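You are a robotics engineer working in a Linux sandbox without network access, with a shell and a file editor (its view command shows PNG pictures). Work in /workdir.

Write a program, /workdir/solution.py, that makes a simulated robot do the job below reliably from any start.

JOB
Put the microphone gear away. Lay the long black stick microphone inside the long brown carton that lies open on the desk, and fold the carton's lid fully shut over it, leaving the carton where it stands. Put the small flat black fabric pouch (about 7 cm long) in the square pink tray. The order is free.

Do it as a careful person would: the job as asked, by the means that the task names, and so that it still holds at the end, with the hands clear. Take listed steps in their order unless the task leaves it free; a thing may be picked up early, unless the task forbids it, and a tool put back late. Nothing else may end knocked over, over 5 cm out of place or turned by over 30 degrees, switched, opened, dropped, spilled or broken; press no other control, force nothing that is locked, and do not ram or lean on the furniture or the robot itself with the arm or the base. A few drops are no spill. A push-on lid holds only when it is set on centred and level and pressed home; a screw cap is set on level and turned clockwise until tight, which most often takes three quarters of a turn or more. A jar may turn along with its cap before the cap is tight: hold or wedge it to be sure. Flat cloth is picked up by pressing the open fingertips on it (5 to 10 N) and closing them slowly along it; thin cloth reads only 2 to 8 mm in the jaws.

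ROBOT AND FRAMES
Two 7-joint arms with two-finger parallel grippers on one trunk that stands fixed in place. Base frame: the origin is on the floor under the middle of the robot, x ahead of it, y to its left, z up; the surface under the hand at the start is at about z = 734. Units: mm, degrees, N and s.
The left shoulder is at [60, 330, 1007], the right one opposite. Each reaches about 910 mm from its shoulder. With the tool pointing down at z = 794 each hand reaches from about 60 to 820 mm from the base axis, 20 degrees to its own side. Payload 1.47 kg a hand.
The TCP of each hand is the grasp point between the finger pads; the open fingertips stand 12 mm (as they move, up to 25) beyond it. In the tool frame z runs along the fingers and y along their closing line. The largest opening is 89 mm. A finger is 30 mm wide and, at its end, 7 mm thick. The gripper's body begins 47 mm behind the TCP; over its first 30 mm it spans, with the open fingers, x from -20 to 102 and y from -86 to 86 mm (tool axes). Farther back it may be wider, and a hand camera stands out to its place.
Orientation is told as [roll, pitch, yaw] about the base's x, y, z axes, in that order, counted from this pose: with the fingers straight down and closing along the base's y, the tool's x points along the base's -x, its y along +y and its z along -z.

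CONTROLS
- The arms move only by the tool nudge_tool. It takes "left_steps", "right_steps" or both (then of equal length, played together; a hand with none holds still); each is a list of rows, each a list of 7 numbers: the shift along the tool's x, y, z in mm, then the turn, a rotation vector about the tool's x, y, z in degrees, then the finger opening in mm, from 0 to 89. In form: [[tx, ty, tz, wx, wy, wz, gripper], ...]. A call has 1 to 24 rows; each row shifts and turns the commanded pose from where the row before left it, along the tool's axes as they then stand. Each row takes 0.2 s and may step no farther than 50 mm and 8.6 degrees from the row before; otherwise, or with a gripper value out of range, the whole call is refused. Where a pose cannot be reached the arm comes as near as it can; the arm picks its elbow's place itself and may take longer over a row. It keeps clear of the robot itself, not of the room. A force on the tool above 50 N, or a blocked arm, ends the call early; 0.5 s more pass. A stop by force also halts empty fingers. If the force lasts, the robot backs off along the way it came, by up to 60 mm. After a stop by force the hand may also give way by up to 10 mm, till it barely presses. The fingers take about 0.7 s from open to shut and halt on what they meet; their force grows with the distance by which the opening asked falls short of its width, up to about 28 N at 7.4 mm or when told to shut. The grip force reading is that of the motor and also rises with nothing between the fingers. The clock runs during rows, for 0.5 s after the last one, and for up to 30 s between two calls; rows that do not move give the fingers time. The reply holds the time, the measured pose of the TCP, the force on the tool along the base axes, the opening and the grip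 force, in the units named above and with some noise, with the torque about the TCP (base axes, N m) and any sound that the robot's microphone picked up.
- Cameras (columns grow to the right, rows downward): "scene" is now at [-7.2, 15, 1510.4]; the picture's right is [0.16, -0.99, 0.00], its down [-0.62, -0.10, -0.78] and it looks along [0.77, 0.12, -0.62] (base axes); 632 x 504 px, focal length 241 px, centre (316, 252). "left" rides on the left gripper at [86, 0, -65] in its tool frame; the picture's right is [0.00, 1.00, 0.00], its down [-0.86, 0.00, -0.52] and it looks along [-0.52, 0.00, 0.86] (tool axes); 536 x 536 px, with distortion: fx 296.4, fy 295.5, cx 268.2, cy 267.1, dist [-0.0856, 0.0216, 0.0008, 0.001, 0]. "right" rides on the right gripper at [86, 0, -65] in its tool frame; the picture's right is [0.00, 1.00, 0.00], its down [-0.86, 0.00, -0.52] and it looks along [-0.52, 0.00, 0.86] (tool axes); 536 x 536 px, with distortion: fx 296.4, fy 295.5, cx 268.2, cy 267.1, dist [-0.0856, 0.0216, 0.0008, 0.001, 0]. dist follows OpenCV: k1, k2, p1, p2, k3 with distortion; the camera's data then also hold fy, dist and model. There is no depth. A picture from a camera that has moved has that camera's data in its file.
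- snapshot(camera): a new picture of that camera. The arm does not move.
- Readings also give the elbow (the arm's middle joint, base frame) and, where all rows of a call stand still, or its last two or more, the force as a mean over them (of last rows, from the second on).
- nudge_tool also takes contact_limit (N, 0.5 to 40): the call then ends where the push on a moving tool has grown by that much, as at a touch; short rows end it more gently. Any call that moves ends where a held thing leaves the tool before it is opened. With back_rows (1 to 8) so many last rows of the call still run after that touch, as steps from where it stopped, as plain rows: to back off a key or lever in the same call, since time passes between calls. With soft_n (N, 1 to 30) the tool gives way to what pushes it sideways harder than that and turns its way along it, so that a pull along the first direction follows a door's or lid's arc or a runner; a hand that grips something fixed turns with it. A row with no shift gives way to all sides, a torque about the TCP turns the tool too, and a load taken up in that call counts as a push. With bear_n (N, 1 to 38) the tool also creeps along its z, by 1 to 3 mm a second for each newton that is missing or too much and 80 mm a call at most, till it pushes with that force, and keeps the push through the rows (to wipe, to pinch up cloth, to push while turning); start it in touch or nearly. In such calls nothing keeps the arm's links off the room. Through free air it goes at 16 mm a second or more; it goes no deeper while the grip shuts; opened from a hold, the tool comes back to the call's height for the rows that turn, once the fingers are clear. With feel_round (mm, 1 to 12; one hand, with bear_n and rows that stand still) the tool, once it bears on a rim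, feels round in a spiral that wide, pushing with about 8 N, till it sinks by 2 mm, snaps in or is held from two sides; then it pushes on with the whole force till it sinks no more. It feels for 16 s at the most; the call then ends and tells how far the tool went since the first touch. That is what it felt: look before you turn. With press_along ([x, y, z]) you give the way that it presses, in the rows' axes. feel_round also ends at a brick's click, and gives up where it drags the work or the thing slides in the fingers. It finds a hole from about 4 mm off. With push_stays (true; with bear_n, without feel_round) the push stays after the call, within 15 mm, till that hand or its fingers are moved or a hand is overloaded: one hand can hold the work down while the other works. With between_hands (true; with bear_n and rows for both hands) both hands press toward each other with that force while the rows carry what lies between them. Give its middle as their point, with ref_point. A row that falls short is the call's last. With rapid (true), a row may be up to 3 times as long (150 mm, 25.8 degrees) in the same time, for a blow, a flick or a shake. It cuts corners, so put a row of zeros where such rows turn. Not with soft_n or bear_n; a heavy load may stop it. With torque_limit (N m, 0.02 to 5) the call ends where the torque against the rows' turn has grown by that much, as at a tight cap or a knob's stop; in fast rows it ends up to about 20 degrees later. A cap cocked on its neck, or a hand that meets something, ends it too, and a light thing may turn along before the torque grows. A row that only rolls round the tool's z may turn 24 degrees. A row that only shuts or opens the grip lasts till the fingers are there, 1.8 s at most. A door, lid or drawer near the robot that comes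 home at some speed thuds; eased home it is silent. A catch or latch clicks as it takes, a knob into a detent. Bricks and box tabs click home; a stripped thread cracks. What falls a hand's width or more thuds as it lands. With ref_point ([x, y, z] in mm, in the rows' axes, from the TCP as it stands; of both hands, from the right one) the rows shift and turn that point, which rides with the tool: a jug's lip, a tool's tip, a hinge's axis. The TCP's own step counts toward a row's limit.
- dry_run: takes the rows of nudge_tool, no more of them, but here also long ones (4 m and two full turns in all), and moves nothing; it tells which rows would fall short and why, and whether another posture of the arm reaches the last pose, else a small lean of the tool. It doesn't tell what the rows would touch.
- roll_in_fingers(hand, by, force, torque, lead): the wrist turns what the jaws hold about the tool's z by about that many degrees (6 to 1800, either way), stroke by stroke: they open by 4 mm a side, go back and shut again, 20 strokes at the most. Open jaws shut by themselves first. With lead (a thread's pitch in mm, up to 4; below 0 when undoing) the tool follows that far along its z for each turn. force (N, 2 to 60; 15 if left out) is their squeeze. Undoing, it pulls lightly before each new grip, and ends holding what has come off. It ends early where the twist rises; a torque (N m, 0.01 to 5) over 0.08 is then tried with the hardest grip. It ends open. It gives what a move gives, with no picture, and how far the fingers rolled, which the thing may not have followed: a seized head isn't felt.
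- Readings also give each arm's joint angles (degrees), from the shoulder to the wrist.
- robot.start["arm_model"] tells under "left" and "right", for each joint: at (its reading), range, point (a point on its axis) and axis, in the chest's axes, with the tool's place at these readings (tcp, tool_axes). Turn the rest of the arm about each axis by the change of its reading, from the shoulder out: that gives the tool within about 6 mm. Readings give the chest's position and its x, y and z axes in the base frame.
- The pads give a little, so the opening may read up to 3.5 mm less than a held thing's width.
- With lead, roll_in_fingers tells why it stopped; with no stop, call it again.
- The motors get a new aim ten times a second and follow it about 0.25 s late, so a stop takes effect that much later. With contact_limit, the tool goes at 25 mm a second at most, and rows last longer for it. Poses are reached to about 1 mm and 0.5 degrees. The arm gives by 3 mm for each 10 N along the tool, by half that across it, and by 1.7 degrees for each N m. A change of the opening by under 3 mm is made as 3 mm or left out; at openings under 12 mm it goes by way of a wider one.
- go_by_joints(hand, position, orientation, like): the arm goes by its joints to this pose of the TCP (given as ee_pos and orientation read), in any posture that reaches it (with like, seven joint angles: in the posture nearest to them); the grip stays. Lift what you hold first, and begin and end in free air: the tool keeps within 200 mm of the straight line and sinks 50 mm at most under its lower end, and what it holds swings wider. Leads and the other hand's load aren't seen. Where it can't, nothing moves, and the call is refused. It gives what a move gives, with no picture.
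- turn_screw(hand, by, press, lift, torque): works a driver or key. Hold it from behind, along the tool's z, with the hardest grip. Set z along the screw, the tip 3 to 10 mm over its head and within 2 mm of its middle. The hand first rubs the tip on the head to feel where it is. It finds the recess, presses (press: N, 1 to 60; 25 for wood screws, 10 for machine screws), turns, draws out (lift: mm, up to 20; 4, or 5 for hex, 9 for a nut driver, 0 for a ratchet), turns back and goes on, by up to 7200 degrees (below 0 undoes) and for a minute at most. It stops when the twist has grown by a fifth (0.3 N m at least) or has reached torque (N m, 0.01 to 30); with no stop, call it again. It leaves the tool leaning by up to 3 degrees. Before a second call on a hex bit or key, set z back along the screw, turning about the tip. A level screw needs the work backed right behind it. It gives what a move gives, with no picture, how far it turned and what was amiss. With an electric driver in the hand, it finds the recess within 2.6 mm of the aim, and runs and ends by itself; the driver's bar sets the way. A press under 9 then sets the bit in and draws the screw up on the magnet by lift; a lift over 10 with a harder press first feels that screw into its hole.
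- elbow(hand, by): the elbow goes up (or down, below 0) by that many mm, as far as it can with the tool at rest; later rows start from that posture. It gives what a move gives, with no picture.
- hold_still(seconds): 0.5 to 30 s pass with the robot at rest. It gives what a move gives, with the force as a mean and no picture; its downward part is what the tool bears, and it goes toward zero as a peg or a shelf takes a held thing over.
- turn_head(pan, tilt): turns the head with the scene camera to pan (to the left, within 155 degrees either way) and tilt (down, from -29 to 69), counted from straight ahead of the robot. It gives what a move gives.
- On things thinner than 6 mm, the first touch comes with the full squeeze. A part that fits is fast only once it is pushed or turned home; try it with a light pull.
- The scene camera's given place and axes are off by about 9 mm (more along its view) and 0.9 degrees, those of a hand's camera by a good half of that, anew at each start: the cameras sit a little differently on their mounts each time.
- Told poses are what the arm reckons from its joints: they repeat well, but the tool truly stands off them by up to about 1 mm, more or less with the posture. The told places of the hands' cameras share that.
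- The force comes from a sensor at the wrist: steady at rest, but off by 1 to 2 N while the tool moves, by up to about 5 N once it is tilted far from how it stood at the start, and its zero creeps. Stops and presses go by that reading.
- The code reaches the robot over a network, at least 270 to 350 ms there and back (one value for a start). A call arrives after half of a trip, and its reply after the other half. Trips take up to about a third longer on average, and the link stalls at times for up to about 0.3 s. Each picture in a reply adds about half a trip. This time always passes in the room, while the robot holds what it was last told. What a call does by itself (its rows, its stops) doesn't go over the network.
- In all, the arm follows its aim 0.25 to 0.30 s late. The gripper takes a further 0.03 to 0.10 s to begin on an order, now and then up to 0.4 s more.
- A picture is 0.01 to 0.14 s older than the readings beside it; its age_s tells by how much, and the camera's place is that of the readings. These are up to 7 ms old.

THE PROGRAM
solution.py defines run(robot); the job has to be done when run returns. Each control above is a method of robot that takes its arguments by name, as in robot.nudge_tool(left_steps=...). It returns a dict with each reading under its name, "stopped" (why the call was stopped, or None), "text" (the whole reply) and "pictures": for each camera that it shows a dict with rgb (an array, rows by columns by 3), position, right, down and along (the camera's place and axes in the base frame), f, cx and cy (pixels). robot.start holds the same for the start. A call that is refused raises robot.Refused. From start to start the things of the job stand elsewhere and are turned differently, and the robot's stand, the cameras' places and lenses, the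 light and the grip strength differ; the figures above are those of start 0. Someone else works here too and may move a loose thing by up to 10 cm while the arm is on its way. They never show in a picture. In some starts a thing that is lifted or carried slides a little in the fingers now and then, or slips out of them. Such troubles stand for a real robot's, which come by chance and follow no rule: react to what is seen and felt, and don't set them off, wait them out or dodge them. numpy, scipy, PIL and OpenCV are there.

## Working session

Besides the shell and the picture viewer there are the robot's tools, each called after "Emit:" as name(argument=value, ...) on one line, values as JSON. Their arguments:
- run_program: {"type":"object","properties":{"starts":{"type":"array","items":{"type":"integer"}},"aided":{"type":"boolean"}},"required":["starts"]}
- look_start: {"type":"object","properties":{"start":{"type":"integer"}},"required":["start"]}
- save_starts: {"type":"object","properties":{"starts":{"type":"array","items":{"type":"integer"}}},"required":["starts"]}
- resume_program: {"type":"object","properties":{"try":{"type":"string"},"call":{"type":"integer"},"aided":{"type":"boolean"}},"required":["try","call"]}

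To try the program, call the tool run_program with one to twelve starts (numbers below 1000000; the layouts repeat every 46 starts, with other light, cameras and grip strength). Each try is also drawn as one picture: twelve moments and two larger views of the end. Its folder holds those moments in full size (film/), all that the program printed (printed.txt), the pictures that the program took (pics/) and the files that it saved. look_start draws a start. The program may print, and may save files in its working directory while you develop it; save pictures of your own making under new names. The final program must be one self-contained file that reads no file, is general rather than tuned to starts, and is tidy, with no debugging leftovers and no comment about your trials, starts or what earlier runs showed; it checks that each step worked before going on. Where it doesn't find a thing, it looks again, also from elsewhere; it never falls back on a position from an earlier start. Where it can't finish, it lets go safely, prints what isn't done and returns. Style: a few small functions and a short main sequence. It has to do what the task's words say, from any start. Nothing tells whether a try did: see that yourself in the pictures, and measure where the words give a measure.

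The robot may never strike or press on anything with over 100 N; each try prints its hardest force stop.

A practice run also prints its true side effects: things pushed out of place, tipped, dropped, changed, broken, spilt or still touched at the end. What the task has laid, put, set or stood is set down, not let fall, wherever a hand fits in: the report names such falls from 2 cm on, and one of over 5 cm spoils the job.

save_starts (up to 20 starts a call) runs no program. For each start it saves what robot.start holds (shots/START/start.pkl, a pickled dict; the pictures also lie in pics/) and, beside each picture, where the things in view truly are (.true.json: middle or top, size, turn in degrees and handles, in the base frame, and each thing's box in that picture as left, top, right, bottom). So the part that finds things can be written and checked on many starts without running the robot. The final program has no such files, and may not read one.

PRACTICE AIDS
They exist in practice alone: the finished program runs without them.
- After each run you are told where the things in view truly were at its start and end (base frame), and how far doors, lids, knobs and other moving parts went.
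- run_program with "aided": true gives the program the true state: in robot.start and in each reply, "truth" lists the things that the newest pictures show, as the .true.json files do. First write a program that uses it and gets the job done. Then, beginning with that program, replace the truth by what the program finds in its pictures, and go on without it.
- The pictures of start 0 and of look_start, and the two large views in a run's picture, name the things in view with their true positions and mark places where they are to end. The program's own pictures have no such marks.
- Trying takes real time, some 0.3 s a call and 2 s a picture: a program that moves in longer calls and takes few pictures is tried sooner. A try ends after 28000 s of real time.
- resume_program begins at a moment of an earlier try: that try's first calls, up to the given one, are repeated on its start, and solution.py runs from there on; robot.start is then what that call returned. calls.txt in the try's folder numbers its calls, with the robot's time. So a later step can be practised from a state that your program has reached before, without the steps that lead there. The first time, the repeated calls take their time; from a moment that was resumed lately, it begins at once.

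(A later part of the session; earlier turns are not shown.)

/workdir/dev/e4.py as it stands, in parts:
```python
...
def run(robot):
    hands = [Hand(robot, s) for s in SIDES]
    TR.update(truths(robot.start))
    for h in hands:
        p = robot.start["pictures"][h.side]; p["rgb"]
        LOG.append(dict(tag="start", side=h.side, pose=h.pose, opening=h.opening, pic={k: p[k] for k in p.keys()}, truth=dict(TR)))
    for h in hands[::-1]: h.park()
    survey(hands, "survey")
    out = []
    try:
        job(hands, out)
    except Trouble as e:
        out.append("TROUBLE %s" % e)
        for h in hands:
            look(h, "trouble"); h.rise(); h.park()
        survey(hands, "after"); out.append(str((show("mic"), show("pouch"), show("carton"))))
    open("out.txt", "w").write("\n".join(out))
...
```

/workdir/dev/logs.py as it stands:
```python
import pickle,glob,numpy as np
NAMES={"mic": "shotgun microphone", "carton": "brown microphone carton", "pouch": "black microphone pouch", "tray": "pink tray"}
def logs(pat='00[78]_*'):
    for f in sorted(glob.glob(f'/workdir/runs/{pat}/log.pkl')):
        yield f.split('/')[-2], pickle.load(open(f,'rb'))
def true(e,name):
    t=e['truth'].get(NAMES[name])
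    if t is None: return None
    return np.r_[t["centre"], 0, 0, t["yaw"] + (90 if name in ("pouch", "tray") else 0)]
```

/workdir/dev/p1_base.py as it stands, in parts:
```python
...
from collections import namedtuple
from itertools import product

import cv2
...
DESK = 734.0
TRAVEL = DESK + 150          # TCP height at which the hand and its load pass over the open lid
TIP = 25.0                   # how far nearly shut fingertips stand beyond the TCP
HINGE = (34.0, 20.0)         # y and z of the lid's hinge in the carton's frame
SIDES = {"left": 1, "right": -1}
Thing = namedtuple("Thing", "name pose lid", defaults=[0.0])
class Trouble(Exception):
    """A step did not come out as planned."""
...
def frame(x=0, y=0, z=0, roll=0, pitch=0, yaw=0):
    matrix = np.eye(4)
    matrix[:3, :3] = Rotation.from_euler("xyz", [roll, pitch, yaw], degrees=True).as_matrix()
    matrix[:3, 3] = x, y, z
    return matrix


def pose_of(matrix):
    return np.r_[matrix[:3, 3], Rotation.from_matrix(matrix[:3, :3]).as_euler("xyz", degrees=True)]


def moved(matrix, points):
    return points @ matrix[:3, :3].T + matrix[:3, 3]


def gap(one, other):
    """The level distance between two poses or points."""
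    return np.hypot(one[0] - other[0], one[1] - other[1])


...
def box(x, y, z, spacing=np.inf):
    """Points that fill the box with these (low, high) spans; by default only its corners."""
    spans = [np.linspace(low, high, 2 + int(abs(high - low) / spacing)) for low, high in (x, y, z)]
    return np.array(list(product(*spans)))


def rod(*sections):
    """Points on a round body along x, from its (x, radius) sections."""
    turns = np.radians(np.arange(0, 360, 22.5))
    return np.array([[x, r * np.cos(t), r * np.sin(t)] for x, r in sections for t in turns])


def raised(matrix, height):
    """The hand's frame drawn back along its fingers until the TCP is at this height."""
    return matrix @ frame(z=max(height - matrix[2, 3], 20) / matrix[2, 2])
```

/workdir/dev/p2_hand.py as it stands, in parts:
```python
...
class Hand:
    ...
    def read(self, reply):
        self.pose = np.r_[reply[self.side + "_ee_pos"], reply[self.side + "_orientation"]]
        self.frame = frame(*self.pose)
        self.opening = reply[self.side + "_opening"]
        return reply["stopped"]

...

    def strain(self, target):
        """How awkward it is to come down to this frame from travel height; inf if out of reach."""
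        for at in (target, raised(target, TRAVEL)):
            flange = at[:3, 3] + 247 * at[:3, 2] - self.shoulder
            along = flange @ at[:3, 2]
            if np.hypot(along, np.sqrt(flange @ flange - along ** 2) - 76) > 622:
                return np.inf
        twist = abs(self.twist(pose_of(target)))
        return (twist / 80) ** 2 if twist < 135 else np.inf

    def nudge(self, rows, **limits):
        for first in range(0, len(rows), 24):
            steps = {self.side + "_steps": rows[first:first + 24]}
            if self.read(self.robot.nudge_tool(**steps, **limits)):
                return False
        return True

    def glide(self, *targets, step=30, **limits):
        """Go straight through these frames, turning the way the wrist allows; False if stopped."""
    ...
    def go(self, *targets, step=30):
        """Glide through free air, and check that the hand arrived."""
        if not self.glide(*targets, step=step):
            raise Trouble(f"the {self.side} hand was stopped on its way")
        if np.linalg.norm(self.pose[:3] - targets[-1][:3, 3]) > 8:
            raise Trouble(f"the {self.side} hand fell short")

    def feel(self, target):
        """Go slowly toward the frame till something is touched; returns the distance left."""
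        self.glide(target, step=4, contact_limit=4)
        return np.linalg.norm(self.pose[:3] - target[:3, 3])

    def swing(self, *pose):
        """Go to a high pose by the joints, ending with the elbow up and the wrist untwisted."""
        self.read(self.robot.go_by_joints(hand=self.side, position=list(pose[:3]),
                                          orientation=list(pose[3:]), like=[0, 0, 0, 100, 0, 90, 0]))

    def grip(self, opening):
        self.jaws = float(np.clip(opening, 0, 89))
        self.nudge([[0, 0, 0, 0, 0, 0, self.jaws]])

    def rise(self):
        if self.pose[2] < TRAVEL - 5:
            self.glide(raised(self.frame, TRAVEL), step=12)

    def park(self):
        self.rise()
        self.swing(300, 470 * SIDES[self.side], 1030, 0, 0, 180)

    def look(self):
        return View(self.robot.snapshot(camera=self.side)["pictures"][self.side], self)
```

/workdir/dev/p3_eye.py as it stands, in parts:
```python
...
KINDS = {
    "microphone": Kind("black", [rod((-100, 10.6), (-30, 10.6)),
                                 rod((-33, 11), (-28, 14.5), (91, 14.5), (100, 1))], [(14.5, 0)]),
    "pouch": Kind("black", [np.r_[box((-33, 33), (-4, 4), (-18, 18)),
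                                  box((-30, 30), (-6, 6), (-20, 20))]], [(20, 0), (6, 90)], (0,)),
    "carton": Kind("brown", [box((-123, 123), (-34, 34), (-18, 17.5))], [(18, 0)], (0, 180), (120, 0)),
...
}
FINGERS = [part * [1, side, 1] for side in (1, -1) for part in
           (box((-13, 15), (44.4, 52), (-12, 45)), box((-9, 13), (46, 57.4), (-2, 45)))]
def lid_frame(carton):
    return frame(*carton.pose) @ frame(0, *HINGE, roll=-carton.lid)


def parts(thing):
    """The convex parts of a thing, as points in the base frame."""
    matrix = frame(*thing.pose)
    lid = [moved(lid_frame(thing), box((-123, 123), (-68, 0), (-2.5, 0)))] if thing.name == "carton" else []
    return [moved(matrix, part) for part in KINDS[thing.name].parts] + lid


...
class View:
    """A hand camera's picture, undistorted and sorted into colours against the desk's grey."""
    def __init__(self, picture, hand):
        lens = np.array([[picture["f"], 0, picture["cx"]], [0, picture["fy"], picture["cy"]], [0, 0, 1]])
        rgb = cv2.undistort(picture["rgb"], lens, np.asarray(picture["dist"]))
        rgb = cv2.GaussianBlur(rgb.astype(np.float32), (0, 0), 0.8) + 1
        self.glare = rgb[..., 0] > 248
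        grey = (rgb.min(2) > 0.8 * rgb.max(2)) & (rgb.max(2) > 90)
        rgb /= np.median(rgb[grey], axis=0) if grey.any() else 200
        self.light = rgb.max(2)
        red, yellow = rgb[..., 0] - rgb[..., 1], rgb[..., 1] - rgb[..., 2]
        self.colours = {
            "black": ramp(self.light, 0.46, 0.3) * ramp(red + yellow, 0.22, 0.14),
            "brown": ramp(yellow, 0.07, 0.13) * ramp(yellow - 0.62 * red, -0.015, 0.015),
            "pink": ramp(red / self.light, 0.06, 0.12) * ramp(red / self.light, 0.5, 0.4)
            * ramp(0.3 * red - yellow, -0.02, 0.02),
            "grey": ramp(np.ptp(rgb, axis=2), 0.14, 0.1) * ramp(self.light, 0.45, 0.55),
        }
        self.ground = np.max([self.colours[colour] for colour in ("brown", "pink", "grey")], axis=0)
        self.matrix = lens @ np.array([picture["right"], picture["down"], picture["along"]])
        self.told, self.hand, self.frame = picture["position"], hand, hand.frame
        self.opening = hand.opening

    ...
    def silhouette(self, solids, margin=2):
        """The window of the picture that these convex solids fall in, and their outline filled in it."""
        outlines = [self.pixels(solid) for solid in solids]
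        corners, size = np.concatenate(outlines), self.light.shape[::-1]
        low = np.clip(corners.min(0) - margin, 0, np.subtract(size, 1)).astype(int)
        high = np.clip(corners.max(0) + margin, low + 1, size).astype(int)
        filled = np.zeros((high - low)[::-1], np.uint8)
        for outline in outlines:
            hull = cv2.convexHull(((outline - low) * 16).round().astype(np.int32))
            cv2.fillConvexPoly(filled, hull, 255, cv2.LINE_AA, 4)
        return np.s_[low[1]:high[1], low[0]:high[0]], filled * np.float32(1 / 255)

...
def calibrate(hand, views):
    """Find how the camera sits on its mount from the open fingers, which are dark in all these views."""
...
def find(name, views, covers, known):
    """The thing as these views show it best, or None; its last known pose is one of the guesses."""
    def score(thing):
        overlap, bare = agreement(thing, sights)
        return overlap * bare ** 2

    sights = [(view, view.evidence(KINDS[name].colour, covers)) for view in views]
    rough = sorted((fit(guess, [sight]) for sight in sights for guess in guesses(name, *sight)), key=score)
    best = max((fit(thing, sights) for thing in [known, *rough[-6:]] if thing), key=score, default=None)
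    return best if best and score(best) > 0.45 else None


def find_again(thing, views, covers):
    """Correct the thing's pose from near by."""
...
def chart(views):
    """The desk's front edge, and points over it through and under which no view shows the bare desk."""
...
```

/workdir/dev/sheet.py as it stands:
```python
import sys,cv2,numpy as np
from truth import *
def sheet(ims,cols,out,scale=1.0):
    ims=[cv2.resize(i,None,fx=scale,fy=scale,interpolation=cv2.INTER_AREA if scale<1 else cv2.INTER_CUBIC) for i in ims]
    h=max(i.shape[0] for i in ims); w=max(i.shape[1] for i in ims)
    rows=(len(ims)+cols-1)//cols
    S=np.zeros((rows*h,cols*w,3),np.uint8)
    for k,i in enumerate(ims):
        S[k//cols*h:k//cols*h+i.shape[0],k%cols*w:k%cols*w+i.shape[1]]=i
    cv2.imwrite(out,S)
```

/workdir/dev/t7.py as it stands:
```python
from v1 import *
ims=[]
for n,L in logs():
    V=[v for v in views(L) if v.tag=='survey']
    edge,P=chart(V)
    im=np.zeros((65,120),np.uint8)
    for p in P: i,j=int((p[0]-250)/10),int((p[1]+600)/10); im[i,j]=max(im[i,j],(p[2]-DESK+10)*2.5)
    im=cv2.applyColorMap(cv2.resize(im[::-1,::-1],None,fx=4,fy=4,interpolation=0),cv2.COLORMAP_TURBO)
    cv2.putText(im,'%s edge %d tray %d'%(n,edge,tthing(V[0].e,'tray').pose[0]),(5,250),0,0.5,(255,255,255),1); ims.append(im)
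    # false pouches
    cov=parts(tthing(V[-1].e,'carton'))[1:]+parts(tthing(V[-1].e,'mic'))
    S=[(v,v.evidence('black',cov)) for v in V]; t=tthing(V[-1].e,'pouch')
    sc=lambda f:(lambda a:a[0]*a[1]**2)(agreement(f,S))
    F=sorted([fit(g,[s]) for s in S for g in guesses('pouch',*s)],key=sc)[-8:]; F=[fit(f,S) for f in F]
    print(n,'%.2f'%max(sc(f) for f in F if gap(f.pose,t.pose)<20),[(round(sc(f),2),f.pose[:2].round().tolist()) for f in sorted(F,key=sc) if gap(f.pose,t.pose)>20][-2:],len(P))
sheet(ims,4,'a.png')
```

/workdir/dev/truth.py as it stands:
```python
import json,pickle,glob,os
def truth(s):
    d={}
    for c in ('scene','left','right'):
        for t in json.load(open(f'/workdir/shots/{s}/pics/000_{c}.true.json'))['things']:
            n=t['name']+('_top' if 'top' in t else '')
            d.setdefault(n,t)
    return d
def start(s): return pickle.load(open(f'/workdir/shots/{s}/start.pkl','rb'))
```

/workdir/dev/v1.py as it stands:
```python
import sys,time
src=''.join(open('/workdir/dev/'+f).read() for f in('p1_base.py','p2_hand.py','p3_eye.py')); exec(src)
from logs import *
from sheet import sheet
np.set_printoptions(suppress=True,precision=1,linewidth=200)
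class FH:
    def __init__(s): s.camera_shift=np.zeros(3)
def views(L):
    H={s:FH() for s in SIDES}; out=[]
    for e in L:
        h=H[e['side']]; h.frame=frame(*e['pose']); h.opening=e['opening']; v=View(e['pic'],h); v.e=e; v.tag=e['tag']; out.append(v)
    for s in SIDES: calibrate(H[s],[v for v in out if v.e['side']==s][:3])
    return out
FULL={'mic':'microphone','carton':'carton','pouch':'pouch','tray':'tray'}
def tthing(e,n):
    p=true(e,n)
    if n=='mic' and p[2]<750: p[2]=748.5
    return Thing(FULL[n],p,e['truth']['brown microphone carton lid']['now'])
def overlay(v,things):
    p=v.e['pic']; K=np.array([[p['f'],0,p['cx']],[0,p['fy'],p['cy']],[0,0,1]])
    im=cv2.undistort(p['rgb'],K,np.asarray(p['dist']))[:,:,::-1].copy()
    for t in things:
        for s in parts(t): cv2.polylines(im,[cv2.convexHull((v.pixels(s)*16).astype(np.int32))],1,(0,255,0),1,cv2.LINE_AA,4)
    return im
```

View /workdir/dev/a.png

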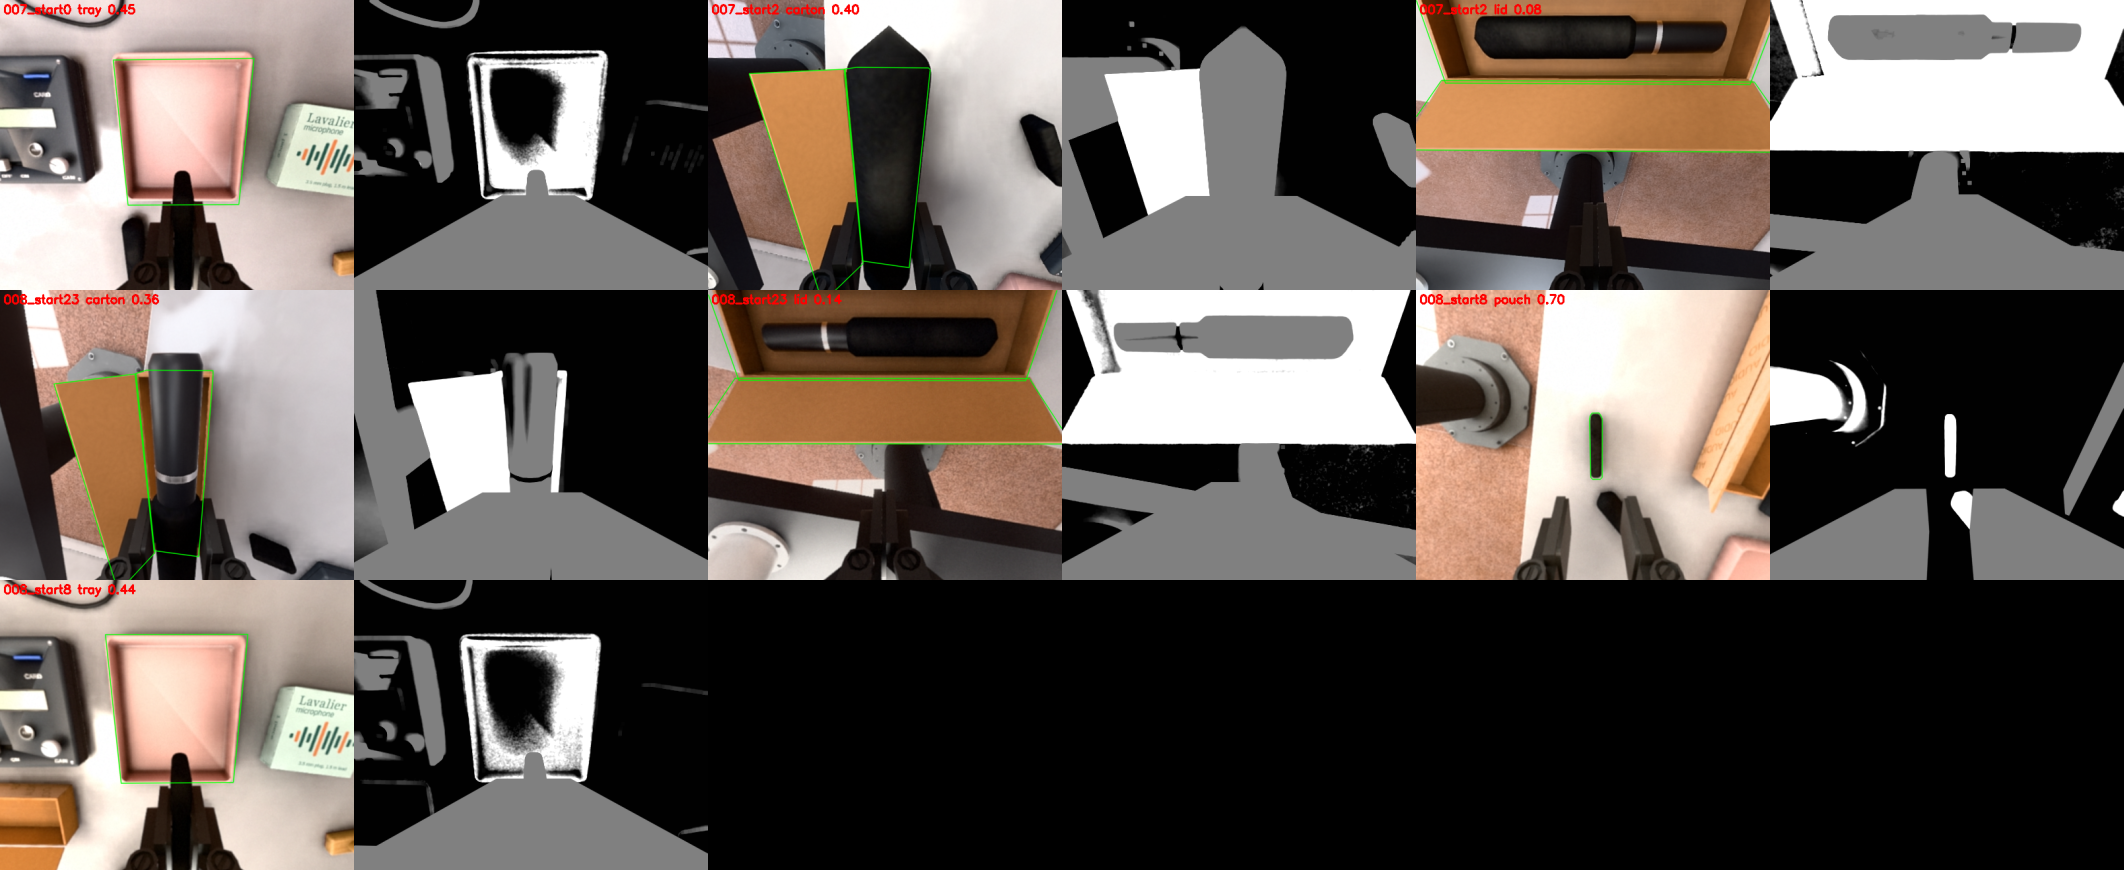

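```bash
cd /workdir/dev; sed -i "s/tthing(V\[0\].e,'tray')/tthing(V[-1].e,'tray')/; s/round(sc(f),2)/round(float(sc(f)),2)/" t7.py; time python t7.py
```

```text
007_start0 0.69 [(0.38, [855.0, 4.0]), (0.38, [865.0, 6.0])] 9393
007_start2 0.82 [(0.39, [801.0, 1.0])] 9180
007_start4 0.59 [(0.43, [771.0, -454.0]), (0.48, [764.0, -444.0])] 9122
008_start14 0.80 [(0.39, [773.0, -456.0]), (0.46, [810.0, -440.0])] 10026
008_start15 0.78 [(0.36, [545.0, -526.0]), (0.41, [547.0, -493.0])] 8260
008_start16 0.58 [(0.03, [421.0, -100.0]), (0.3, [753.0, 7.0])] 8296
008_start22 0.76 [(0.45, [727.0, -496.0]), (0.47, [724.0, -495.0])] 7590
008_start23 0.75 [] 8699
008_start3 0.69 [] 8445
008_start36 0.71 [(0.21, [755.0, 55.0]), (0.23, [751.0, 71.0])] 9158
008_start7 0.78 [(0.28, [755.0, 13.0])] 7740
008_start8 0.72 [(0.35, [851.0, 57.0]), (0.45, [807.0, -386.0])] 8378
008_start9 0.78 [(0.43, [765.0, -492.0]), (0.43, [808.0, -41.0])] 8678
real	0m31.450s
user	0m30.352s
sys	0m1.148s
```

View /workdir/dev/a.png

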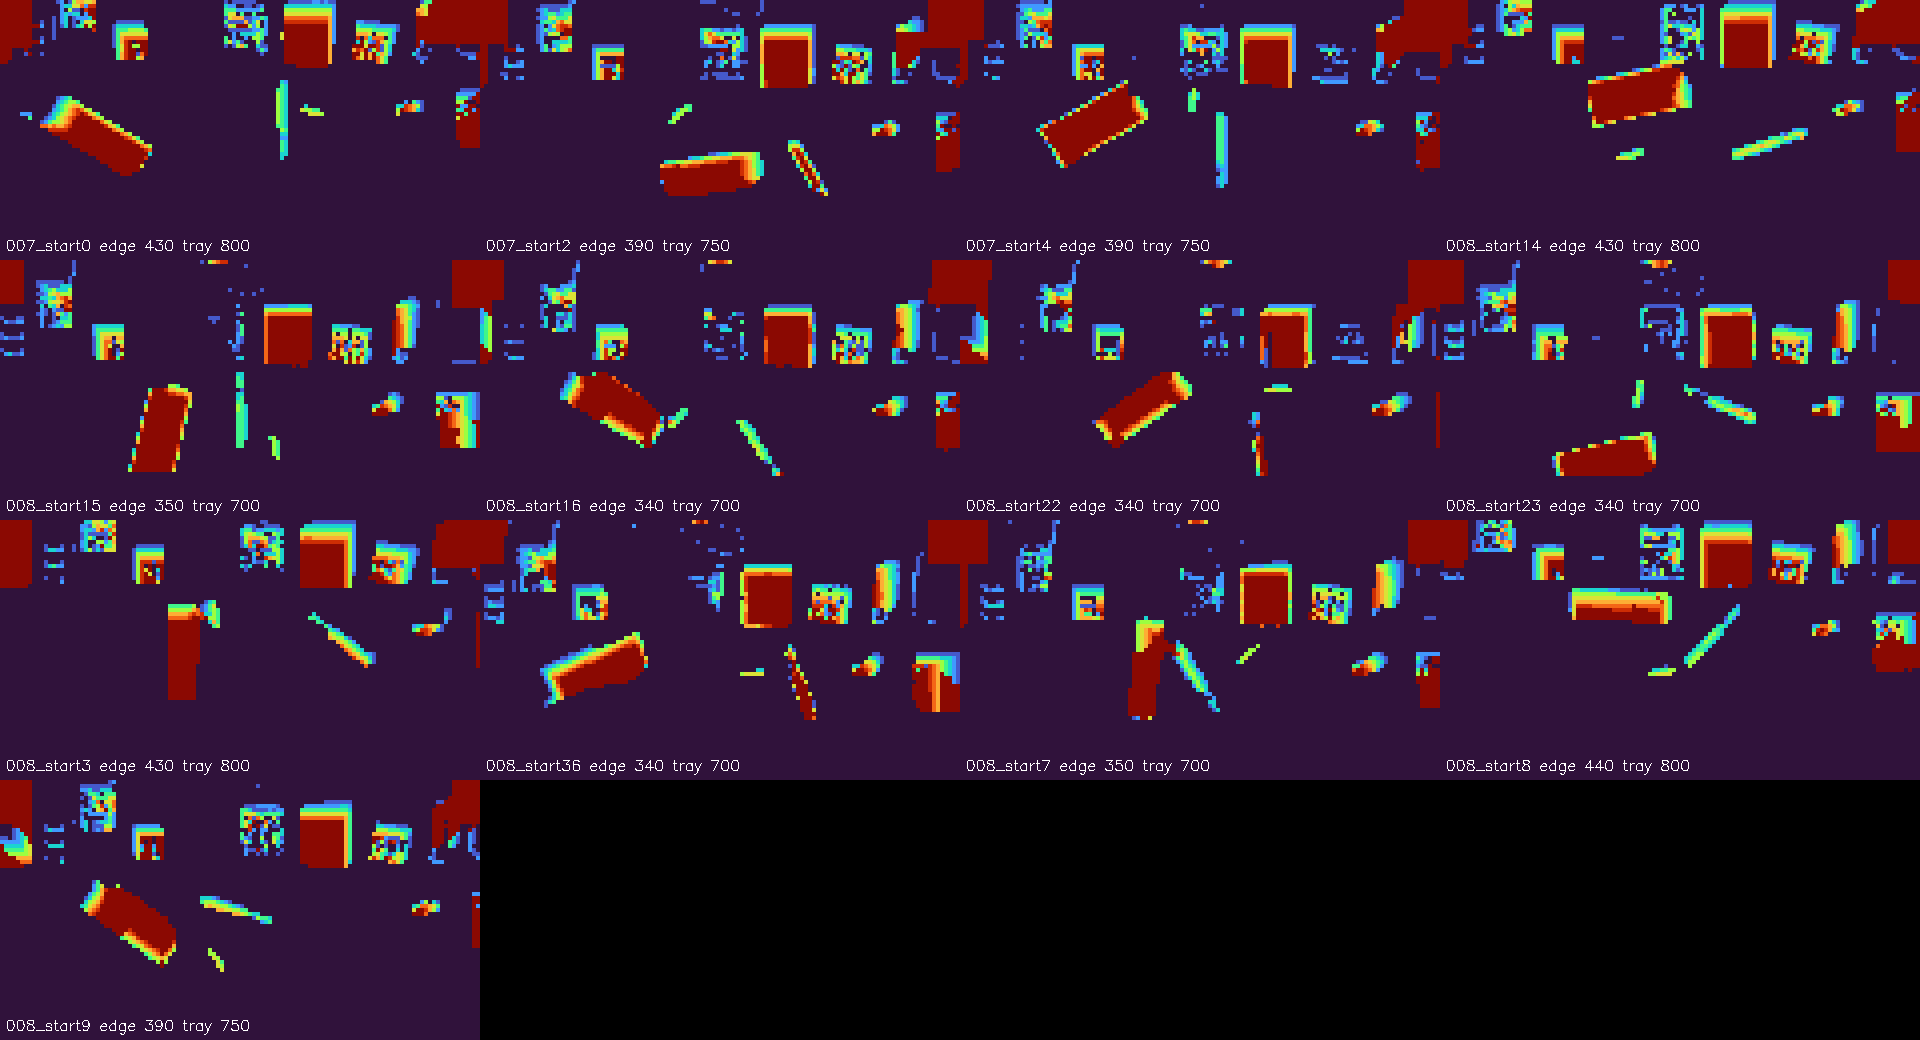

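```bash
cd /workdir/dev; sed -i 's/ramp(self.light, 0.45, 0.55)/ramp(self.light, 0.52, 0.62)/; s/score(best) > 0.45/score(best) > 0.5/' p3_eye.py
cat > p4_job.py <<'E'


# ---------------------------------------------------------------- what is known of the desk

class Desk:
    def __init__(self, robot):
        self.hands = [Hand(robot, side) for side in SIDES]
        self.first_views = {hand: View(robot.start["pictures"][hand.side], hand) for hand in self.hands}
        self.things, self.laid, self.setbacks = {}, False, 0

    def __getitem__(self, name):
        if name not in self.things:
            raise Trouble(f"the {name} is not to be seen")
        return self.things[name]

    def clear_hands(self):
        for hand in reversed(self.hands):
            hand.park()

    def survey(self):
        """Look over the desk with both hands, from other places after each setback."""
        views, out = [], (0, 90, -90)[self.setbacks % 3]
        for hand in self.hands:
            side = SIDES[hand.side]
            hand.swing(350, (220 + out) * side, 1070, 0, 31, 180)
            hand.grip(89)
            views.append(hand.look())
            hand.go(frame(600, (170 + out) * side, 1030, 0, 31, 180))
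            views.append(hand.look())
            hand.park()
            if hand in self.first_views:
                calibrate(hand, [self.first_views.pop(hand), *views[-2:]])
        self.recognise(views)

    def recognise(self, views):
        known, self.things = self.things, {}
        for name in KINDS:
            if name != "microphone" or self.lid_angle() > 45:
                thing = find(name, views, self.covers(name), known.get(name))
                self.things.update({name: thing} if thing else {})
        if self.lid_angle() > 45 and "carton" in self.things:
            self.laid = self.holds("carton", "microphone")
        self.edge, clutter = chart(views)
        self.clutter = clutter[KDTree(self.cloud()[:, :2]).query(clutter[:, :2])[0] > 25]

    def lid_angle(self):
        return self.things["carton"].lid if "carton" in self.things else np.inf

    def covers(self, name):
        """The solids that may hide this thing or be taken for it."""
        carton, microphone = self.things.get("carton"), self.things.get("microphone")
        return ((parts(carton)[1:] if carton and name != "carton" else [])
                + (parts(microphone) if microphone and name == "pouch" else []))

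    def cloud(self, *but):
        """Points on all things that were found, except these."""
        solids = [solid for name, thing in self.things.items() if name not in but for solid in parts(thing, 8)]
        return np.concatenate([np.empty((0, 3)), *solids])

    def holds(self, container, name):
        """Whether the thing lies between the container's walls."""
        if container not in self.things or name not in self.things:
            return False
        points = moved(np.linalg.inv(frame(*self[container].pose)), np.concatenate(parts(self[name])))
        return bool((np.abs(points[:, :2]) < KINDS[container].parts[0].max(0)[:2] + 2).all())


# ---------------------------------------------------------------- planning

def clearance(target, jaws, points):
    """How near the hand comes to these points on its way down its fingers to the target."""
    x, y, z = moved(np.linalg.inv(target), points).T
    return min(np.max([back - x, x - front, abs(y) - half - side * jaws, low - z], axis=0).min(initial=99)
               for back, front, half, side, low in HAND)


def crowding(desk, place, jaws, *but):
    """A cost for the hand's frames near this place, from the things (but these) and clutter in their way."""
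    things, clutter = (points[gap(points.T, place) < 190] for points in (desk.cloud(*but), desk.clutter))

    def cost(target):
        room = clearance(target, jaws, things)
        if room < 2 - 2 * desk.setbacks:
            return np.inf
        return max(0, 14 - room) ** 2 / 25 + np.clip(8 - clearance(target, jaws, clutter), 0, 20) / 5

    return cost
E
python - <<'E'
import numpy as np
from truth import *
t=truth(7)
for k,v in t.items(): print(k,{a:b for a,b in v.items() if a in('centre','top','size','yaw')})
E
```

```text
shotgun microphone {'centre': [493.0, 0.0, 748.0], 'size': [200.0, 29.0, 29.0], 'yaw': 31.0}
brown microphone carton {'centre': [521.0, 127.0, 752.0], 'size': [246.0, 68.0, 36.0], 'yaw': 173.0}
black microphone pouch {'centre': [556.0, -130.0, 754.0], 'size': [12.0, 66.0, 40.0], 'yaw': -139.0}
pink tray_top {'top': [700.0, -170.0, 737.0], 'size': [122.0, 142.0], 'yaw': -90.0}
brown microphone carton lid {'centre': [515.0, 77.0, 802.0]}
tester key {'centre': [658.0, 253.0, 754.0]}
recorder power switch {'centre': [670.0, 22.0, 768.0]}
battery tester {'centre': [685.0, 270.0, 748.0], 'size': [75.0, 85.0, 29.0], 'yaw': -90.0}
gain dial {'centre': [672.0, -44.0, 775.0]}
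record key {'centre': [686.0, -16.0, 766.0]}
rubber stamp {'centre': [520.0, -420.0, 773.0], 'size': [62.0, 32.0, 78.0], 'yaw': -80.0}
pink tray {'centre': [700.0, -170.0, 749.0], 'size': [130.0, 150.0, 30.0], 'yaw': -90.0}
spare microphone box lid {'centre': [680.0, -330.0, 763.0]}
voice recorder {'centre': [710.0, -10.0, 749.0], 'size': [105.0, 130.0, 30.0], 'yaw': -90.0}
desk microphone plug {'centre': [756.0, 20.0, 771.0], 'size': [11.0, 11.0, 40.0], 'yaw': -90.0}
spare lavalier microphone box {'centre': [680.0, -330.0, 748.0], 'size': [96.0, 88.0, 28.0], 'yaw': -98.0}
```

```bash
cd /workdir/dev; cat > t8.py <<'E'
from v1 import *
from truth import truth
HAND=[(-15,15,7,.5,-25),(-15,15,13,.5,-15),(-15,15,32,.5,15),(-20,20,51,.5,35),(-30,30,55,0,47),(-104,0,22,0,47)]
def clearance(target, jaws, points):
    x, y, z = moved(np.linalg.inv(target), points).T
    return min(np.max([back - x, x - front, abs(y) - half - side * jaws, low - z], axis=0).min(initial=99) for back, front, half, side, low in HAND)
def cloud(t,lid=120):
    c=t['brown microphone carton']; C=Thing('carton',np.r_[c['centre'],0,0,c['yaw']],lid)
    return np.r_[moved(frame(*C.pose),box((-123,123),(-34,34),(10,20),6)),moved(lid_frame(C),box((-123,123),(-68,0),(-2.5,0),6))]
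for s in range(46):
    t=truth(s)
    try: m=t['shotgun microphone']; p=t['black microphone pouch']; t['brown microphone carton']
    except KeyError as e: print(s,'missing',e); continue
    M=frame(*m['centre'],yaw=m['yaw']); P=frame(*p['centre'],yaw=p['yaw']+90)
    pc=moved(P,box((-33,33),(-6,6),(-20,20),6)); mc=moved(M,box((-100,100),(-12,12),(-12,14),6))
    st=t.get('rubber stamp'); sc=moved(frame(*st['centre'],yaw=st['yaw']),box((-16,16),(-16,16),(-39,39),8)) if st else np.empty((0,3))
    def best(F,pts,jaws,shifts,rolls,pitches,flips=(0,180)):
        return max(clearance(F@frame(a,roll=r)@frame(yaw=f)@frame(pitch=q)@frame(z=15),jaws,pts) for a in shifts for r in rolls for q in pitches for f in flips)
    O=np.r_[cloud(t),pc,sc]
    a=[min(best(M,O,41,[0],[0],[0],[f]) for f in (0,180)),best(M,O,41,[0],[0],[0]),best(M,O,41,[0,-15,15],[0,-8,8,-15,15],[0]),best(M,O,41,[0,-15,15],[0,-8,8,-15,15],[0,-15,15]),best(M,O,41,[0,-15,15,-40,40],[0,-8,8,-15,15],[0,-15,15]),best(M,cloud(t),41,[0,-15,15],[0,-8,8,-15,15],[0,-15,15])]
    O=np.r_[cloud(t,0),sc]
    b=[min(best(P,O,26,[0],[0],[0],[f]) for f in (0,180)),best(P,O,26,[0,-15,15],[0],[0,15,-15]),best(P,np.r_[cloud(t),mc,sc],26,[0,-15,15],[0,8,-8],[0,15,-15])]
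    if min(a+b)<14: print(s,'mic',np.array(a).round(),'pouch(shut,shut+,open+)',np.array(b).round())
E
python t8.py
```

```text
0 mic [ 4.  4. 17. 17. 34. 99.] pouch(shut,shut+,open+) [99. 99. 39.]
3 mic [99. 99. 99. 99. 99. 99.] pouch(shut,shut+,open+) [ 12.  12. -16.]
6 mic [11. 13. 28. 33. 36. 37.] pouch(shut,shut+,open+) [99. 99. 99.]
7 mic [-14.  -5.  14.  21.  28.  21.] pouch(shut,shut+,open+) [95. 99. 98.]
20 mic [ 4.  4. 16. 17. 18. 99.] pouch(shut,shut+,open+) [99. 99. 19.]
21 mic [99. 99. 99. 99. 99. 99.] pouch(shut,shut+,open+) [27. 32.  8.]
34 mic [10. 10. 22. 23. 34. 99.] pouch(shut,shut+,open+) [58. 90. 33.]
```

```bash
cd /workdir/dev; python - <<'E'
s=open('p3_eye.py').read()
a=s.index('Kind = '); b=s.index('FINGERS =')
s=s[:a]+'''# A kind of thing: its convex parts, as box spans or as (x, radius) sections of a round body,
# the (height, roll) of its middle in each way it can rest, and the turns and lid angles to try.
Kind = namedtuple("Kind", "colour shape parts rests turns lids", defaults=[(0, 180), (0,)])
KINDS = {
    "carton": Kind("brown", box, [((-123, 123), (-34, 34), (-18, 17.5))], [(18, 0)], lids=(120, 0)),
    "tray": Kind("pink", box, [((-74, 74), (-64, 64), (-15, 15))], [(15, 0)], (0, 90)),
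    "microphone": Kind("black", rod, [((-100, 10.6), (-30, 10.6)),
                                      ((-33, 11), (-28, 14.5), (91, 14.5), (100, 1))], [(14.5, 0)]),
    "pouch": Kind("black", box, [((-33, 33), (-4, 4), (-18, 18)),
                                 ((-30, 30), (-6, 6), (-20, 20))], [(20, 0), (6, 90)], (0,)),
}
'''+s[b:]
open('p3_eye.py','w').write(s)
E
git -C /workdir status >/dev/null 2>&1; sed -n 1,45p p3_eye.py
```

```text
# ---------------------------------------------------------------- seeing

# A kind of thing: its convex parts, as box spans or as (x, radius) sections of a round body,
# the (height, roll) of its middle in each way it can rest, and the turns and lid angles to try.
Kind = namedtuple("Kind", "colour shape parts rests turns lids", defaults=[(0, 180), (0,)])
KINDS = {
    "carton": Kind("brown", box, [((-123, 123), (-34, 34), (-18, 17.5))], [(18, 0)], lids=(120, 0)),
    "tray": Kind("pink", box, [((-74, 74), (-64, 64), (-15, 15))], [(15, 0)], (0, 90)),
    "microphone": Kind("black", rod, [((-100, 10.6), (-30, 10.6)),
                                      ((-33, 11), (-28, 14.5), (91, 14.5), (100, 1))], [(14.5, 0)]),
    "pouch": Kind("black", box, [((-33, 33), (-4, 4), (-18, 18)),
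                                 ((-30, 30), (-6, 6), (-20, 20))], [(20, 0), (6, 90)], (0,)),
}
FINGERS = [part * [1, side, 1] for side in (1, -1) for part in
           (box((-13, 15), (44.4, 52), (-12, 45)), box((-9, 13), (46, 57.4), (-2, 45)))]


def lid_frame(carton):
    return frame(*carton.pose) @ frame(0, *HINGE, roll=-carton.lid)


def parts(thing):
    """The convex parts of a thing, as points in the base frame."""
    matrix = frame(*thing.pose)
    lid = [moved(lid_frame(thing), box((-123, 123), (-68, 0), (-2.5, 0)))] if thing.name == "carton" else []
    return [moved(matrix, part) for part in KINDS[thing.name].parts] + lid


def ramp(values, zero, one):
    return np.clip((values - zero) / (one - zero), 0, 1)


def descend(cost, start, steps):
    """Minimise the cost over those entries of start whose step is not zero."""
    ways = np.diag(steps)[np.nonzero(steps)]
    for size in (1, 0.3):
        simplex = np.r_[np.zeros((1, len(ways))), size * np.eye(len(ways))]
        found = minimize(lambda x: cost(start + x @ ways), simplex[0], method="Nelder-Mead",
                         options={"initial_simplex": simplex, "xatol": 0.03, "fatol": 2, "maxfev": 250})
        start = start + found.x @ ways
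    return start
```

```bash
cd /workdir/dev; python - <<'E'
s=open('p3_eye.py').read()
a=s.index('# A kind of thing'); b=s.index('def ramp')
s=s[:a]+'''# A kind of thing has convex parts, ways to rest as (height of its middle, roll), and turns and lids to try.
Kind = namedtuple("Kind", "colour parts rests turns lids", defaults=[(0, 180), (0,)])
KINDS = {
    "carton": Kind("brown", [box((-123, 123), (-34, 34), (-18, 17.5))], [(18, 0)], lids=(120, 0)),
    "tray": Kind("pink", [box((-74, 74), (-64, 64), (-15, 15))], [(15, 0)], turns=(0, 90)),
    "microphone": Kind("black", [rod((-100, 10.6), (-30, 10.6)),
                                 rod((-33, 11), (-28, 14.5), (91, 14.5), (100, 1))], [(14.5, 0)]),
    "pouch": Kind("black", [np.r_[box((-33, 33), (-4, 4), (-18, 18)),
                                  box((-30, 30), (-6, 6), (-20, 20))]], [(20, 0), (6, 90)], turns=(0,)),
}
LID = box((-123, 123), (-68, 0), (-2.5, 0))
FINGERS = [part * [1, side, 1] for side in (1, -1) for part in
           (box((-13, 15), (44.4, 52), (-12, 45)), box((-9, 13), (46, 57.4), (-2, 45)))]


def parts(thing, spacing=None):
    """The thing's convex parts as points in the base frame; with a spacing, points that fill their boxes."""
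    matrix = frame(*thing.pose)
    pieces = [(matrix, part) for part in KINDS[thing.name].parts]
    if thing.name == "carton":
        pieces.append((matrix @ frame(0, *HINGE, roll=-thing.lid), LID))
    return [moved(at, box(*zip(part.min(0), part.max(0)), spacing) if spacing else part) for at, part in pieces]


def size(thing):
    """Length, width and height of the thing as it rests."""
    return np.ptp(moved(frame(roll=thing.pose[3]), np.concatenate(KINDS[thing.name].parts)), axis=0)


'''+s[b:].replace('for size in (1, 0.3)','for scale in (1, 0.3)').replace('size * np.eye','scale * np.eye').replace('corners, size = ','corners, extent = ').replace('np.subtract(size, 1)','np.subtract(extent, 1)').replace('low + 1, size)','low + 1, extent)')
open('p3_eye.py','w').write(s)

s=open('p1_base.py').read()
s=s.replace('''def moved(''','''def upright(pose):
    return frame(*pose[:3], yaw=pose[5])


def moved(''')
s=s.replace('''TIP = 25.0 ''','''HOVER = DESK + 100           # TCP height of the last look before the hand goes down
TIP = 25.0 ''')
open('p1_base.py','w').write(s)

s=open('p2_hand.py').read()
a=s.index('    def strain'); b=s.index('    def nudge')
s=s[:a]+'''    def strain(self, target):
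        """How awkward it is to come down to this frame from travel height; inf if out of reach."""
        reach, twist = 0, abs(self.twist(pose_of(target)))
        for at in (target, raised(target, TRAVEL)):
            wrist = at[:3, 3] + 247 * at[:3, 2] - self.shoulder
            along = wrist @ at[:3, 2]
            reach = max(reach, np.hypot(along, np.sqrt(wrist @ wrist - along ** 2) - 76))
        return (twist / 80) ** 2 + max(0, reach - 590) / 20 if reach < 625 and twist < 135 else np.inf

'''+s[b:]
s=s.replace('''    def rise(self):''','''    def holds(self, width):
        return abs(self.opening - width + 1) < 3.5

    def rise(self):''')
open('p2_hand.py','w').write(s)

s=open('p4_job.py').read()
s=s[:s.index('# ---------------------------------------------------------------- planning')]
s=s.replace('self.things, self.laid, self.setbacks = {}, False, 0','self.things, self.laid, self.shut, self.setbacks = {}, False, False, 0')
s=s.replace('''        self.edge, clutter''','''        self.shut = self.shut and not 30 < self.lid_angle() < np.inf
        self.edge, clutter''')
s+='''# ---------------------------------------------------------------- planning

# The hand as boxes in its frame: (from x, to x, half width when shut, share of the opening, from z).
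HAND = [(-15, 15, 7, 0.5, -25), (-15, 15, 13, 0.5, -15), (-15, 15, 32, 0.5, 15),
        (-20, 20, 51, 0.5, 35), (-30, 30, 55, 0, 47), (-104, 0, 22, 0, 47)]
SHIFTS = {"microphone": (8, -10, 25, 45), "pouch": (0, -14, 14)}      # where to hold it, the best first

Plan = namedtuple("Plan", "cost hand pick place")        # pick and place: the hand's frame in a thing's


def clearance(target, jaws, points):
    """How near the hand comes to these points as it goes down along its fingers to the target."""
    x, y, z = moved(np.linalg.inv(target), points).T
    return min(np.max([back - x, x - front, abs(y) - half - share * jaws, low - z], axis=0).min(initial=99)
               for back, front, half, share, low in HAND)


def effort(desk, hand, target, jaws, things):
    """The cost of going down to the target: for the arm's strain, and for things and clutter in the way."""
    cost = hand.strain(target)
    if cost == np.inf:
        return cost
    room, spare = (clearance(target, jaws, points[gap(points.T, target[:, 3]) < 170])
                   for points in (things, desk.clutter))
    if room < 2 - 2 * desk.setbacks:
        return np.inf
    return cost + max(0, 14 - room) ** 2 / 25 + np.clip(8 - spare, 0, 20) / 5


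def plan_carry(desk, name, container, goals):
    """The easiest way for one hand to take the thing to one of these goals in the container's frame."""
    thing, plans = desk[name], []
    base = upright(desk[container].pose) if container else np.eye(4)
    at_source, at_goal, jaws = desk.cloud(name), desk.cloud(name, container), size(thing)[1] + PLAY
    depth = max(15, TIP + 2 - (thing.pose[2] - DESK))
    for hand, shift, turn, pitch in product(desk.hands, SHIFTS[name], (0, 180), (0, 18, -18)):
        grip = frame(shift, pitch=pitch, yaw=turn) @ frame(z=depth)
        picks = [(abs(roll) / 12, frame(roll=roll) @ grip) for roll in (0, 8, -8, 15, -15)]
        taking, pick = min(((lean + effort(desk, hand, upright(thing.pose) @ pick, jaws, at_source), pick)
                            for lean, pick in picks), key=itemgetter(0))
        if taking < np.inf:
            odd = abs(shift - SHIFTS[name][0]) / 15 + abs(pitch) / 18
            plans += [Plan(odd + taking + effort(desk, hand, base @ goal @ grip, jaws, at_goal),
                           hand, pick, goal @ grip) for goal in goals]
    return min((plan for plan in plans if plan.cost < np.inf), key=itemgetter(0), default=None)


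def handover_spots(desk, thing):
    """Frames for the thing on bare desk that both hands reach."""
    others = KDTree(np.r_[desk.cloud(thing.name), desk.clutter][:, :2])
    line = np.outer(np.linspace(-0.5, 0.5, 11), [size(thing)[0], 0, 0])
    spots = []
    for x, y, yaw in product(desk.edge + np.arange(50, 220, 30), range(-210, 211, 30), range(0, 180, 30)):
        spot = frame(x, y, thing.pose[2], yaw=yaw)
        points, reach = moved(spot, line)[:, :2], max(gap((x, y), hand.shoulder) for hand in desk.hands)
        room = others.query(points)[0].min()
        if points[:, 0].min() > desk.edge + 40 and reach < 690 and room > 35:
            spots.append((max(0, 90 - room) + max(0, reach - 570) / 3, spot))
    return [spot @ frame(yaw=turn) for _, spot in sorted(spots, key=itemgetter(0))[:6] for turn in (0, 180)]


# ---------------------------------------------------------------- the steps

def approach(desk, hand, name, offset):
    """Come in over the thing and look twice; returns the hand's target, this offset in the thing's frame."""
    def target():
        return upright(desk[name].pose) @ offset

    def look():
        views.append(hand.look())
        desk.things[name] = find_again(desk[name], views, desk.covers(name))

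    views, above = [], raised(target(), TRAVEL)
    level = upright(pose_of(above))[:3, :3]
    lid = parts(desk.things.get("carton", desk[name]))[-1].mean(0)
    aside = level @ [-40, -np.copysign(70, level[:, 1] @ (lid - above[:3, 3])), 0]
    lookouts = [frame(*aside * share) @ above for share in (1, 0.5)]
    hand.go(next((lookout for lookout in lookouts if hand.strain(lookout) < np.inf), above))
    look()
    hand.go(raised(target(), TRAVEL), raised(target(), HOVER), step=15)
    look()
    hand.go(raised(target(), HOVER))
    return target()


def carry(desk, name, container, plan, release):
    """Pick the thing up and set it down by the plan; put it back if it cannot be set down there."""
    hand, width = plan.hand, size(desk[name])[1]
    hand.jaws = width + PLAY
    source = approach(desk, hand, name, plan.pick)
    if hand.feel(source) > 7:
        raise Trouble(f"the fingers met something over the {name}")
    try:
        hand.grip(0)
        hand.go(raised(source, TRAVEL), step=15) if hand.holds(width) else None
        if not hand.holds(width):
            raise Trouble(f"the {name} is not in the fingers")
        if container:
            target = approach(desk, hand, container, plan.place)
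        else:
            target = plan.place
            hand.go(raised(target, TRAVEL), raised(target, HOVER), step=20)
        if hand.feel(target @ frame(z=-3)) > 13:
            raise Trouble(f"the {name} met something on its way down")
    except Trouble:
        if hand.opening > 5 and np.linalg.norm(hand.pose[:3] - source[:3, 3]) > 10:
            hand.rise()
            hand.glide(raised(source, TRAVEL), step=20)
            hand.feel(source @ frame(z=-3))
        raise
    finally:
        hand.grip(hand.opening + release)


def put(desk, name, container, goals, release):
    """Carry the thing into the container, or first to where the other hand can take it over."""
    plan = plan_carry(desk, name, container, goals)
    if not plan:
        container, release = None, PLAY
        plan = plan_carry(desk, name, None, handover_spots(desk, desk[name]))
    if not plan:
        raise Trouble(f"no hand can get at the {name}")
    carry(desk, name, container, plan, release)


def lay_microphone(desk):
    """The hand leans away from the open lid and opens only a little between the walls."""
    if desk["carton"].lid < 90:
        raise Trouble("the lid is in the way")
    put(desk, "microphone", "carton", [frame(0, 2.5, -1, roll=9) @ frame(yaw=turn) for turn in (0, 180)], 4)


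def put_pouch(desk):
    near = upright(desk["tray"].pose)[0, :2] * -15
    height = size(desk["pouch"])[2] / 2 - 12
    put(desk, "pouch", "tray", [frame(*near, height, yaw=yaw) for yaw in range(0, 360, 30)], PLAY)


def shut_lid(desk):
    """Sweep the lid over from behind with the shut fingers, and press it lightly onto the rim."""
    def sweep(shift, turn):
        path = [frame(shift, HINGE[0] - 52 * np.cos(angle) + 15 * np.sin(angle),
                      HINGE[1] + 52 * np.sin(angle) + TIP, yaw=turn) for angle in angles]
        return [frame(y=20) @ path[0], *path]

    def cost(hand, shift, turn):
        return abs(shift) / 30 + max(effort(desk, hand, upright(desk["carton"].pose) @ step, 0, others)
                                     for step in sweep(shift, turn))

    angles = np.radians(np.linspace(np.clip(desk["carton"].lid + 20, 60, 160), 10, 14))
    others = desk.cloud("carton")
    hand, shift, turn = min(product(desk.hands, range(-90, 91, 30), (90, -90)), key=lambda way: cost(*way))
    if cost(hand, shift, turn) == np.inf:
        raise Trouble("no hand can get behind the lid")
    hand.jaws = 0.0
    if hand.feel(approach(desk, hand, "carton", sweep(shift, turn)[0])) > 7:
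        raise Trouble("the fingers met something behind the lid")
    path = [upright(desk["carton"].pose) @ step for step in sweep(shift, turn)]
    hand.glide(*path[1:], step=4, contact_limit=8)
    if gap(hand.pose, path[-1][:, 3]) < 5:
        hand.feel(path[-1] @ frame(z=-14))
        desk.shut = abs(hand.pose[2] - TIP - desk["carton"].pose[2] - HINGE[1]) < 2.5
    if not desk.shut:
        raise Trouble("the lid did not come down on the rim")


def undone(desk):
    """What is still to do, as pairs of a description and its step."""
    checks = [(desk.laid, "the microphone is not in the carton", lay_microphone),
              (desk.shut, "the lid is not shut", shut_lid),
              (desk.holds("tray", "pouch"), "the pouch is not in the tray", put_pouch)]
    return [(text, step) for done, text, step in checks if not done]


def run(robot):
    desk = Desk(robot)
    for rounds_left in reversed(range(ROUNDS)):
        try:
            desk.clear_hands()
            desk.survey()
            steps = [step for _, step in undone(desk) if step is not shut_lid or desk.laid]
            if not steps or not rounds_left:
                break
            steps[desk.setbacks % len(steps)](desk)
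        except (Trouble, robot.Refused) as trouble:
            print("Setback:", trouble)
            desk.setbacks += 1
    print("; ".join("Not done: " + text for text, _ in undone(desk)) or "Done.")
'''
open('p4_job.py','w').write(s)
s=open('p1_base.py').read()
s=s.replace('from itertools import product','from itertools import product\nfrom operator import itemgetter')
s=s.replace('SIDES = ','PLAY = 13.0                  # how much wider than a thing the fingers open for it\nROUNDS = 16                  # surveys of the desk, each followed by one step, before giving up\nSIDES = ')
open('p1_base.py','w').write(s)
E
cat > t9.py <<'E'
import sys,time
exec(''.join(open('/workdir/dev/'+f).read() for f in('p1_base.py','p2_hand.py','p3_eye.py','p4_job.py')))
from truth import truth,start
np.set_printoptions(suppress=True,precision=0,linewidth=200)
class R: pass
def carry(desk,name,container,plan,release):
    base=upright(desk[container].pose) if container else np.eye(4)
    out.append('%s>%s %s %.1f %s'%(name[0],(container or 'SPOT')[:4],plan.hand.side[0],plan.cost,pose_of(plan.pick)[[0,3,4]].round()))
    t=desk[name]; 
    p=pose_of(plan.pick); 
    for roll in (0,8,-8,15,-15):
        g=frame(roll=-roll)@plan.pick
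        if abs(g[2,1])<1e-6: break
    q=pose_of(base@plan.place@np.linalg.inv(g)); q[3:5]=0
    desk.things[name]=Thing(name,q)
def approach(desk,hand,name,offset): out.append('lid %s %s'%(hand.side[0],pose_of(offset)[[0,5]])); raise KeyError
for s in range(46):
    t=truth(s); r=R(); r.start=start(s); d=Desk(r); out=[]; t0=time.time()
    for n,k in(('carton','brown microphone carton'),('tray','pink tray'),('microphone','shotgun microphone'),('pouch','black microphone pouch')):
        d.things[n]=Thing(n,np.r_[t[k]['centre'],0,0,t[k]['yaw']+90*(n in('tray','pouch'))],120*(n=='carton'))
    d.edge=d['tray'].pose[0]-360; d.clutter=np.empty((0,3))
    try:
        for i in range(3):
            if not d.holds('carton','microphone'): lay_microphone(d)
        try: shut_lid(d)
        except KeyError: d.things['carton']=d['carton']._replace(lid=0)
        for i in range(3):
            if not d.holds('tray','pouch'): put_pouch(d)
    except Trouble as e: out.append('TROUBLE %s'%e)
    print(s,'%.0fs'%(time.time()-t0),' | '.join(out).replace('. ',' ').replace('  ',' '))
E
python t9.py
```

```text
0 0s m>cart l 2.8 [-10  8  0.] | lid l [ 0 90.] | p>tray r 1.7 [-5 0 18.]Traceback (most recent call last):
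  File "/workdir/dev/t9.py", line 20, in <module>
    d.things[n]=Thing(n,np.r_[t[k]['centre'],0,0,t[k]['yaw']+90*(n in('tray','pouch'))],120*(n=='carton'))
                              ~^^^
KeyError: 'pink tray'
```

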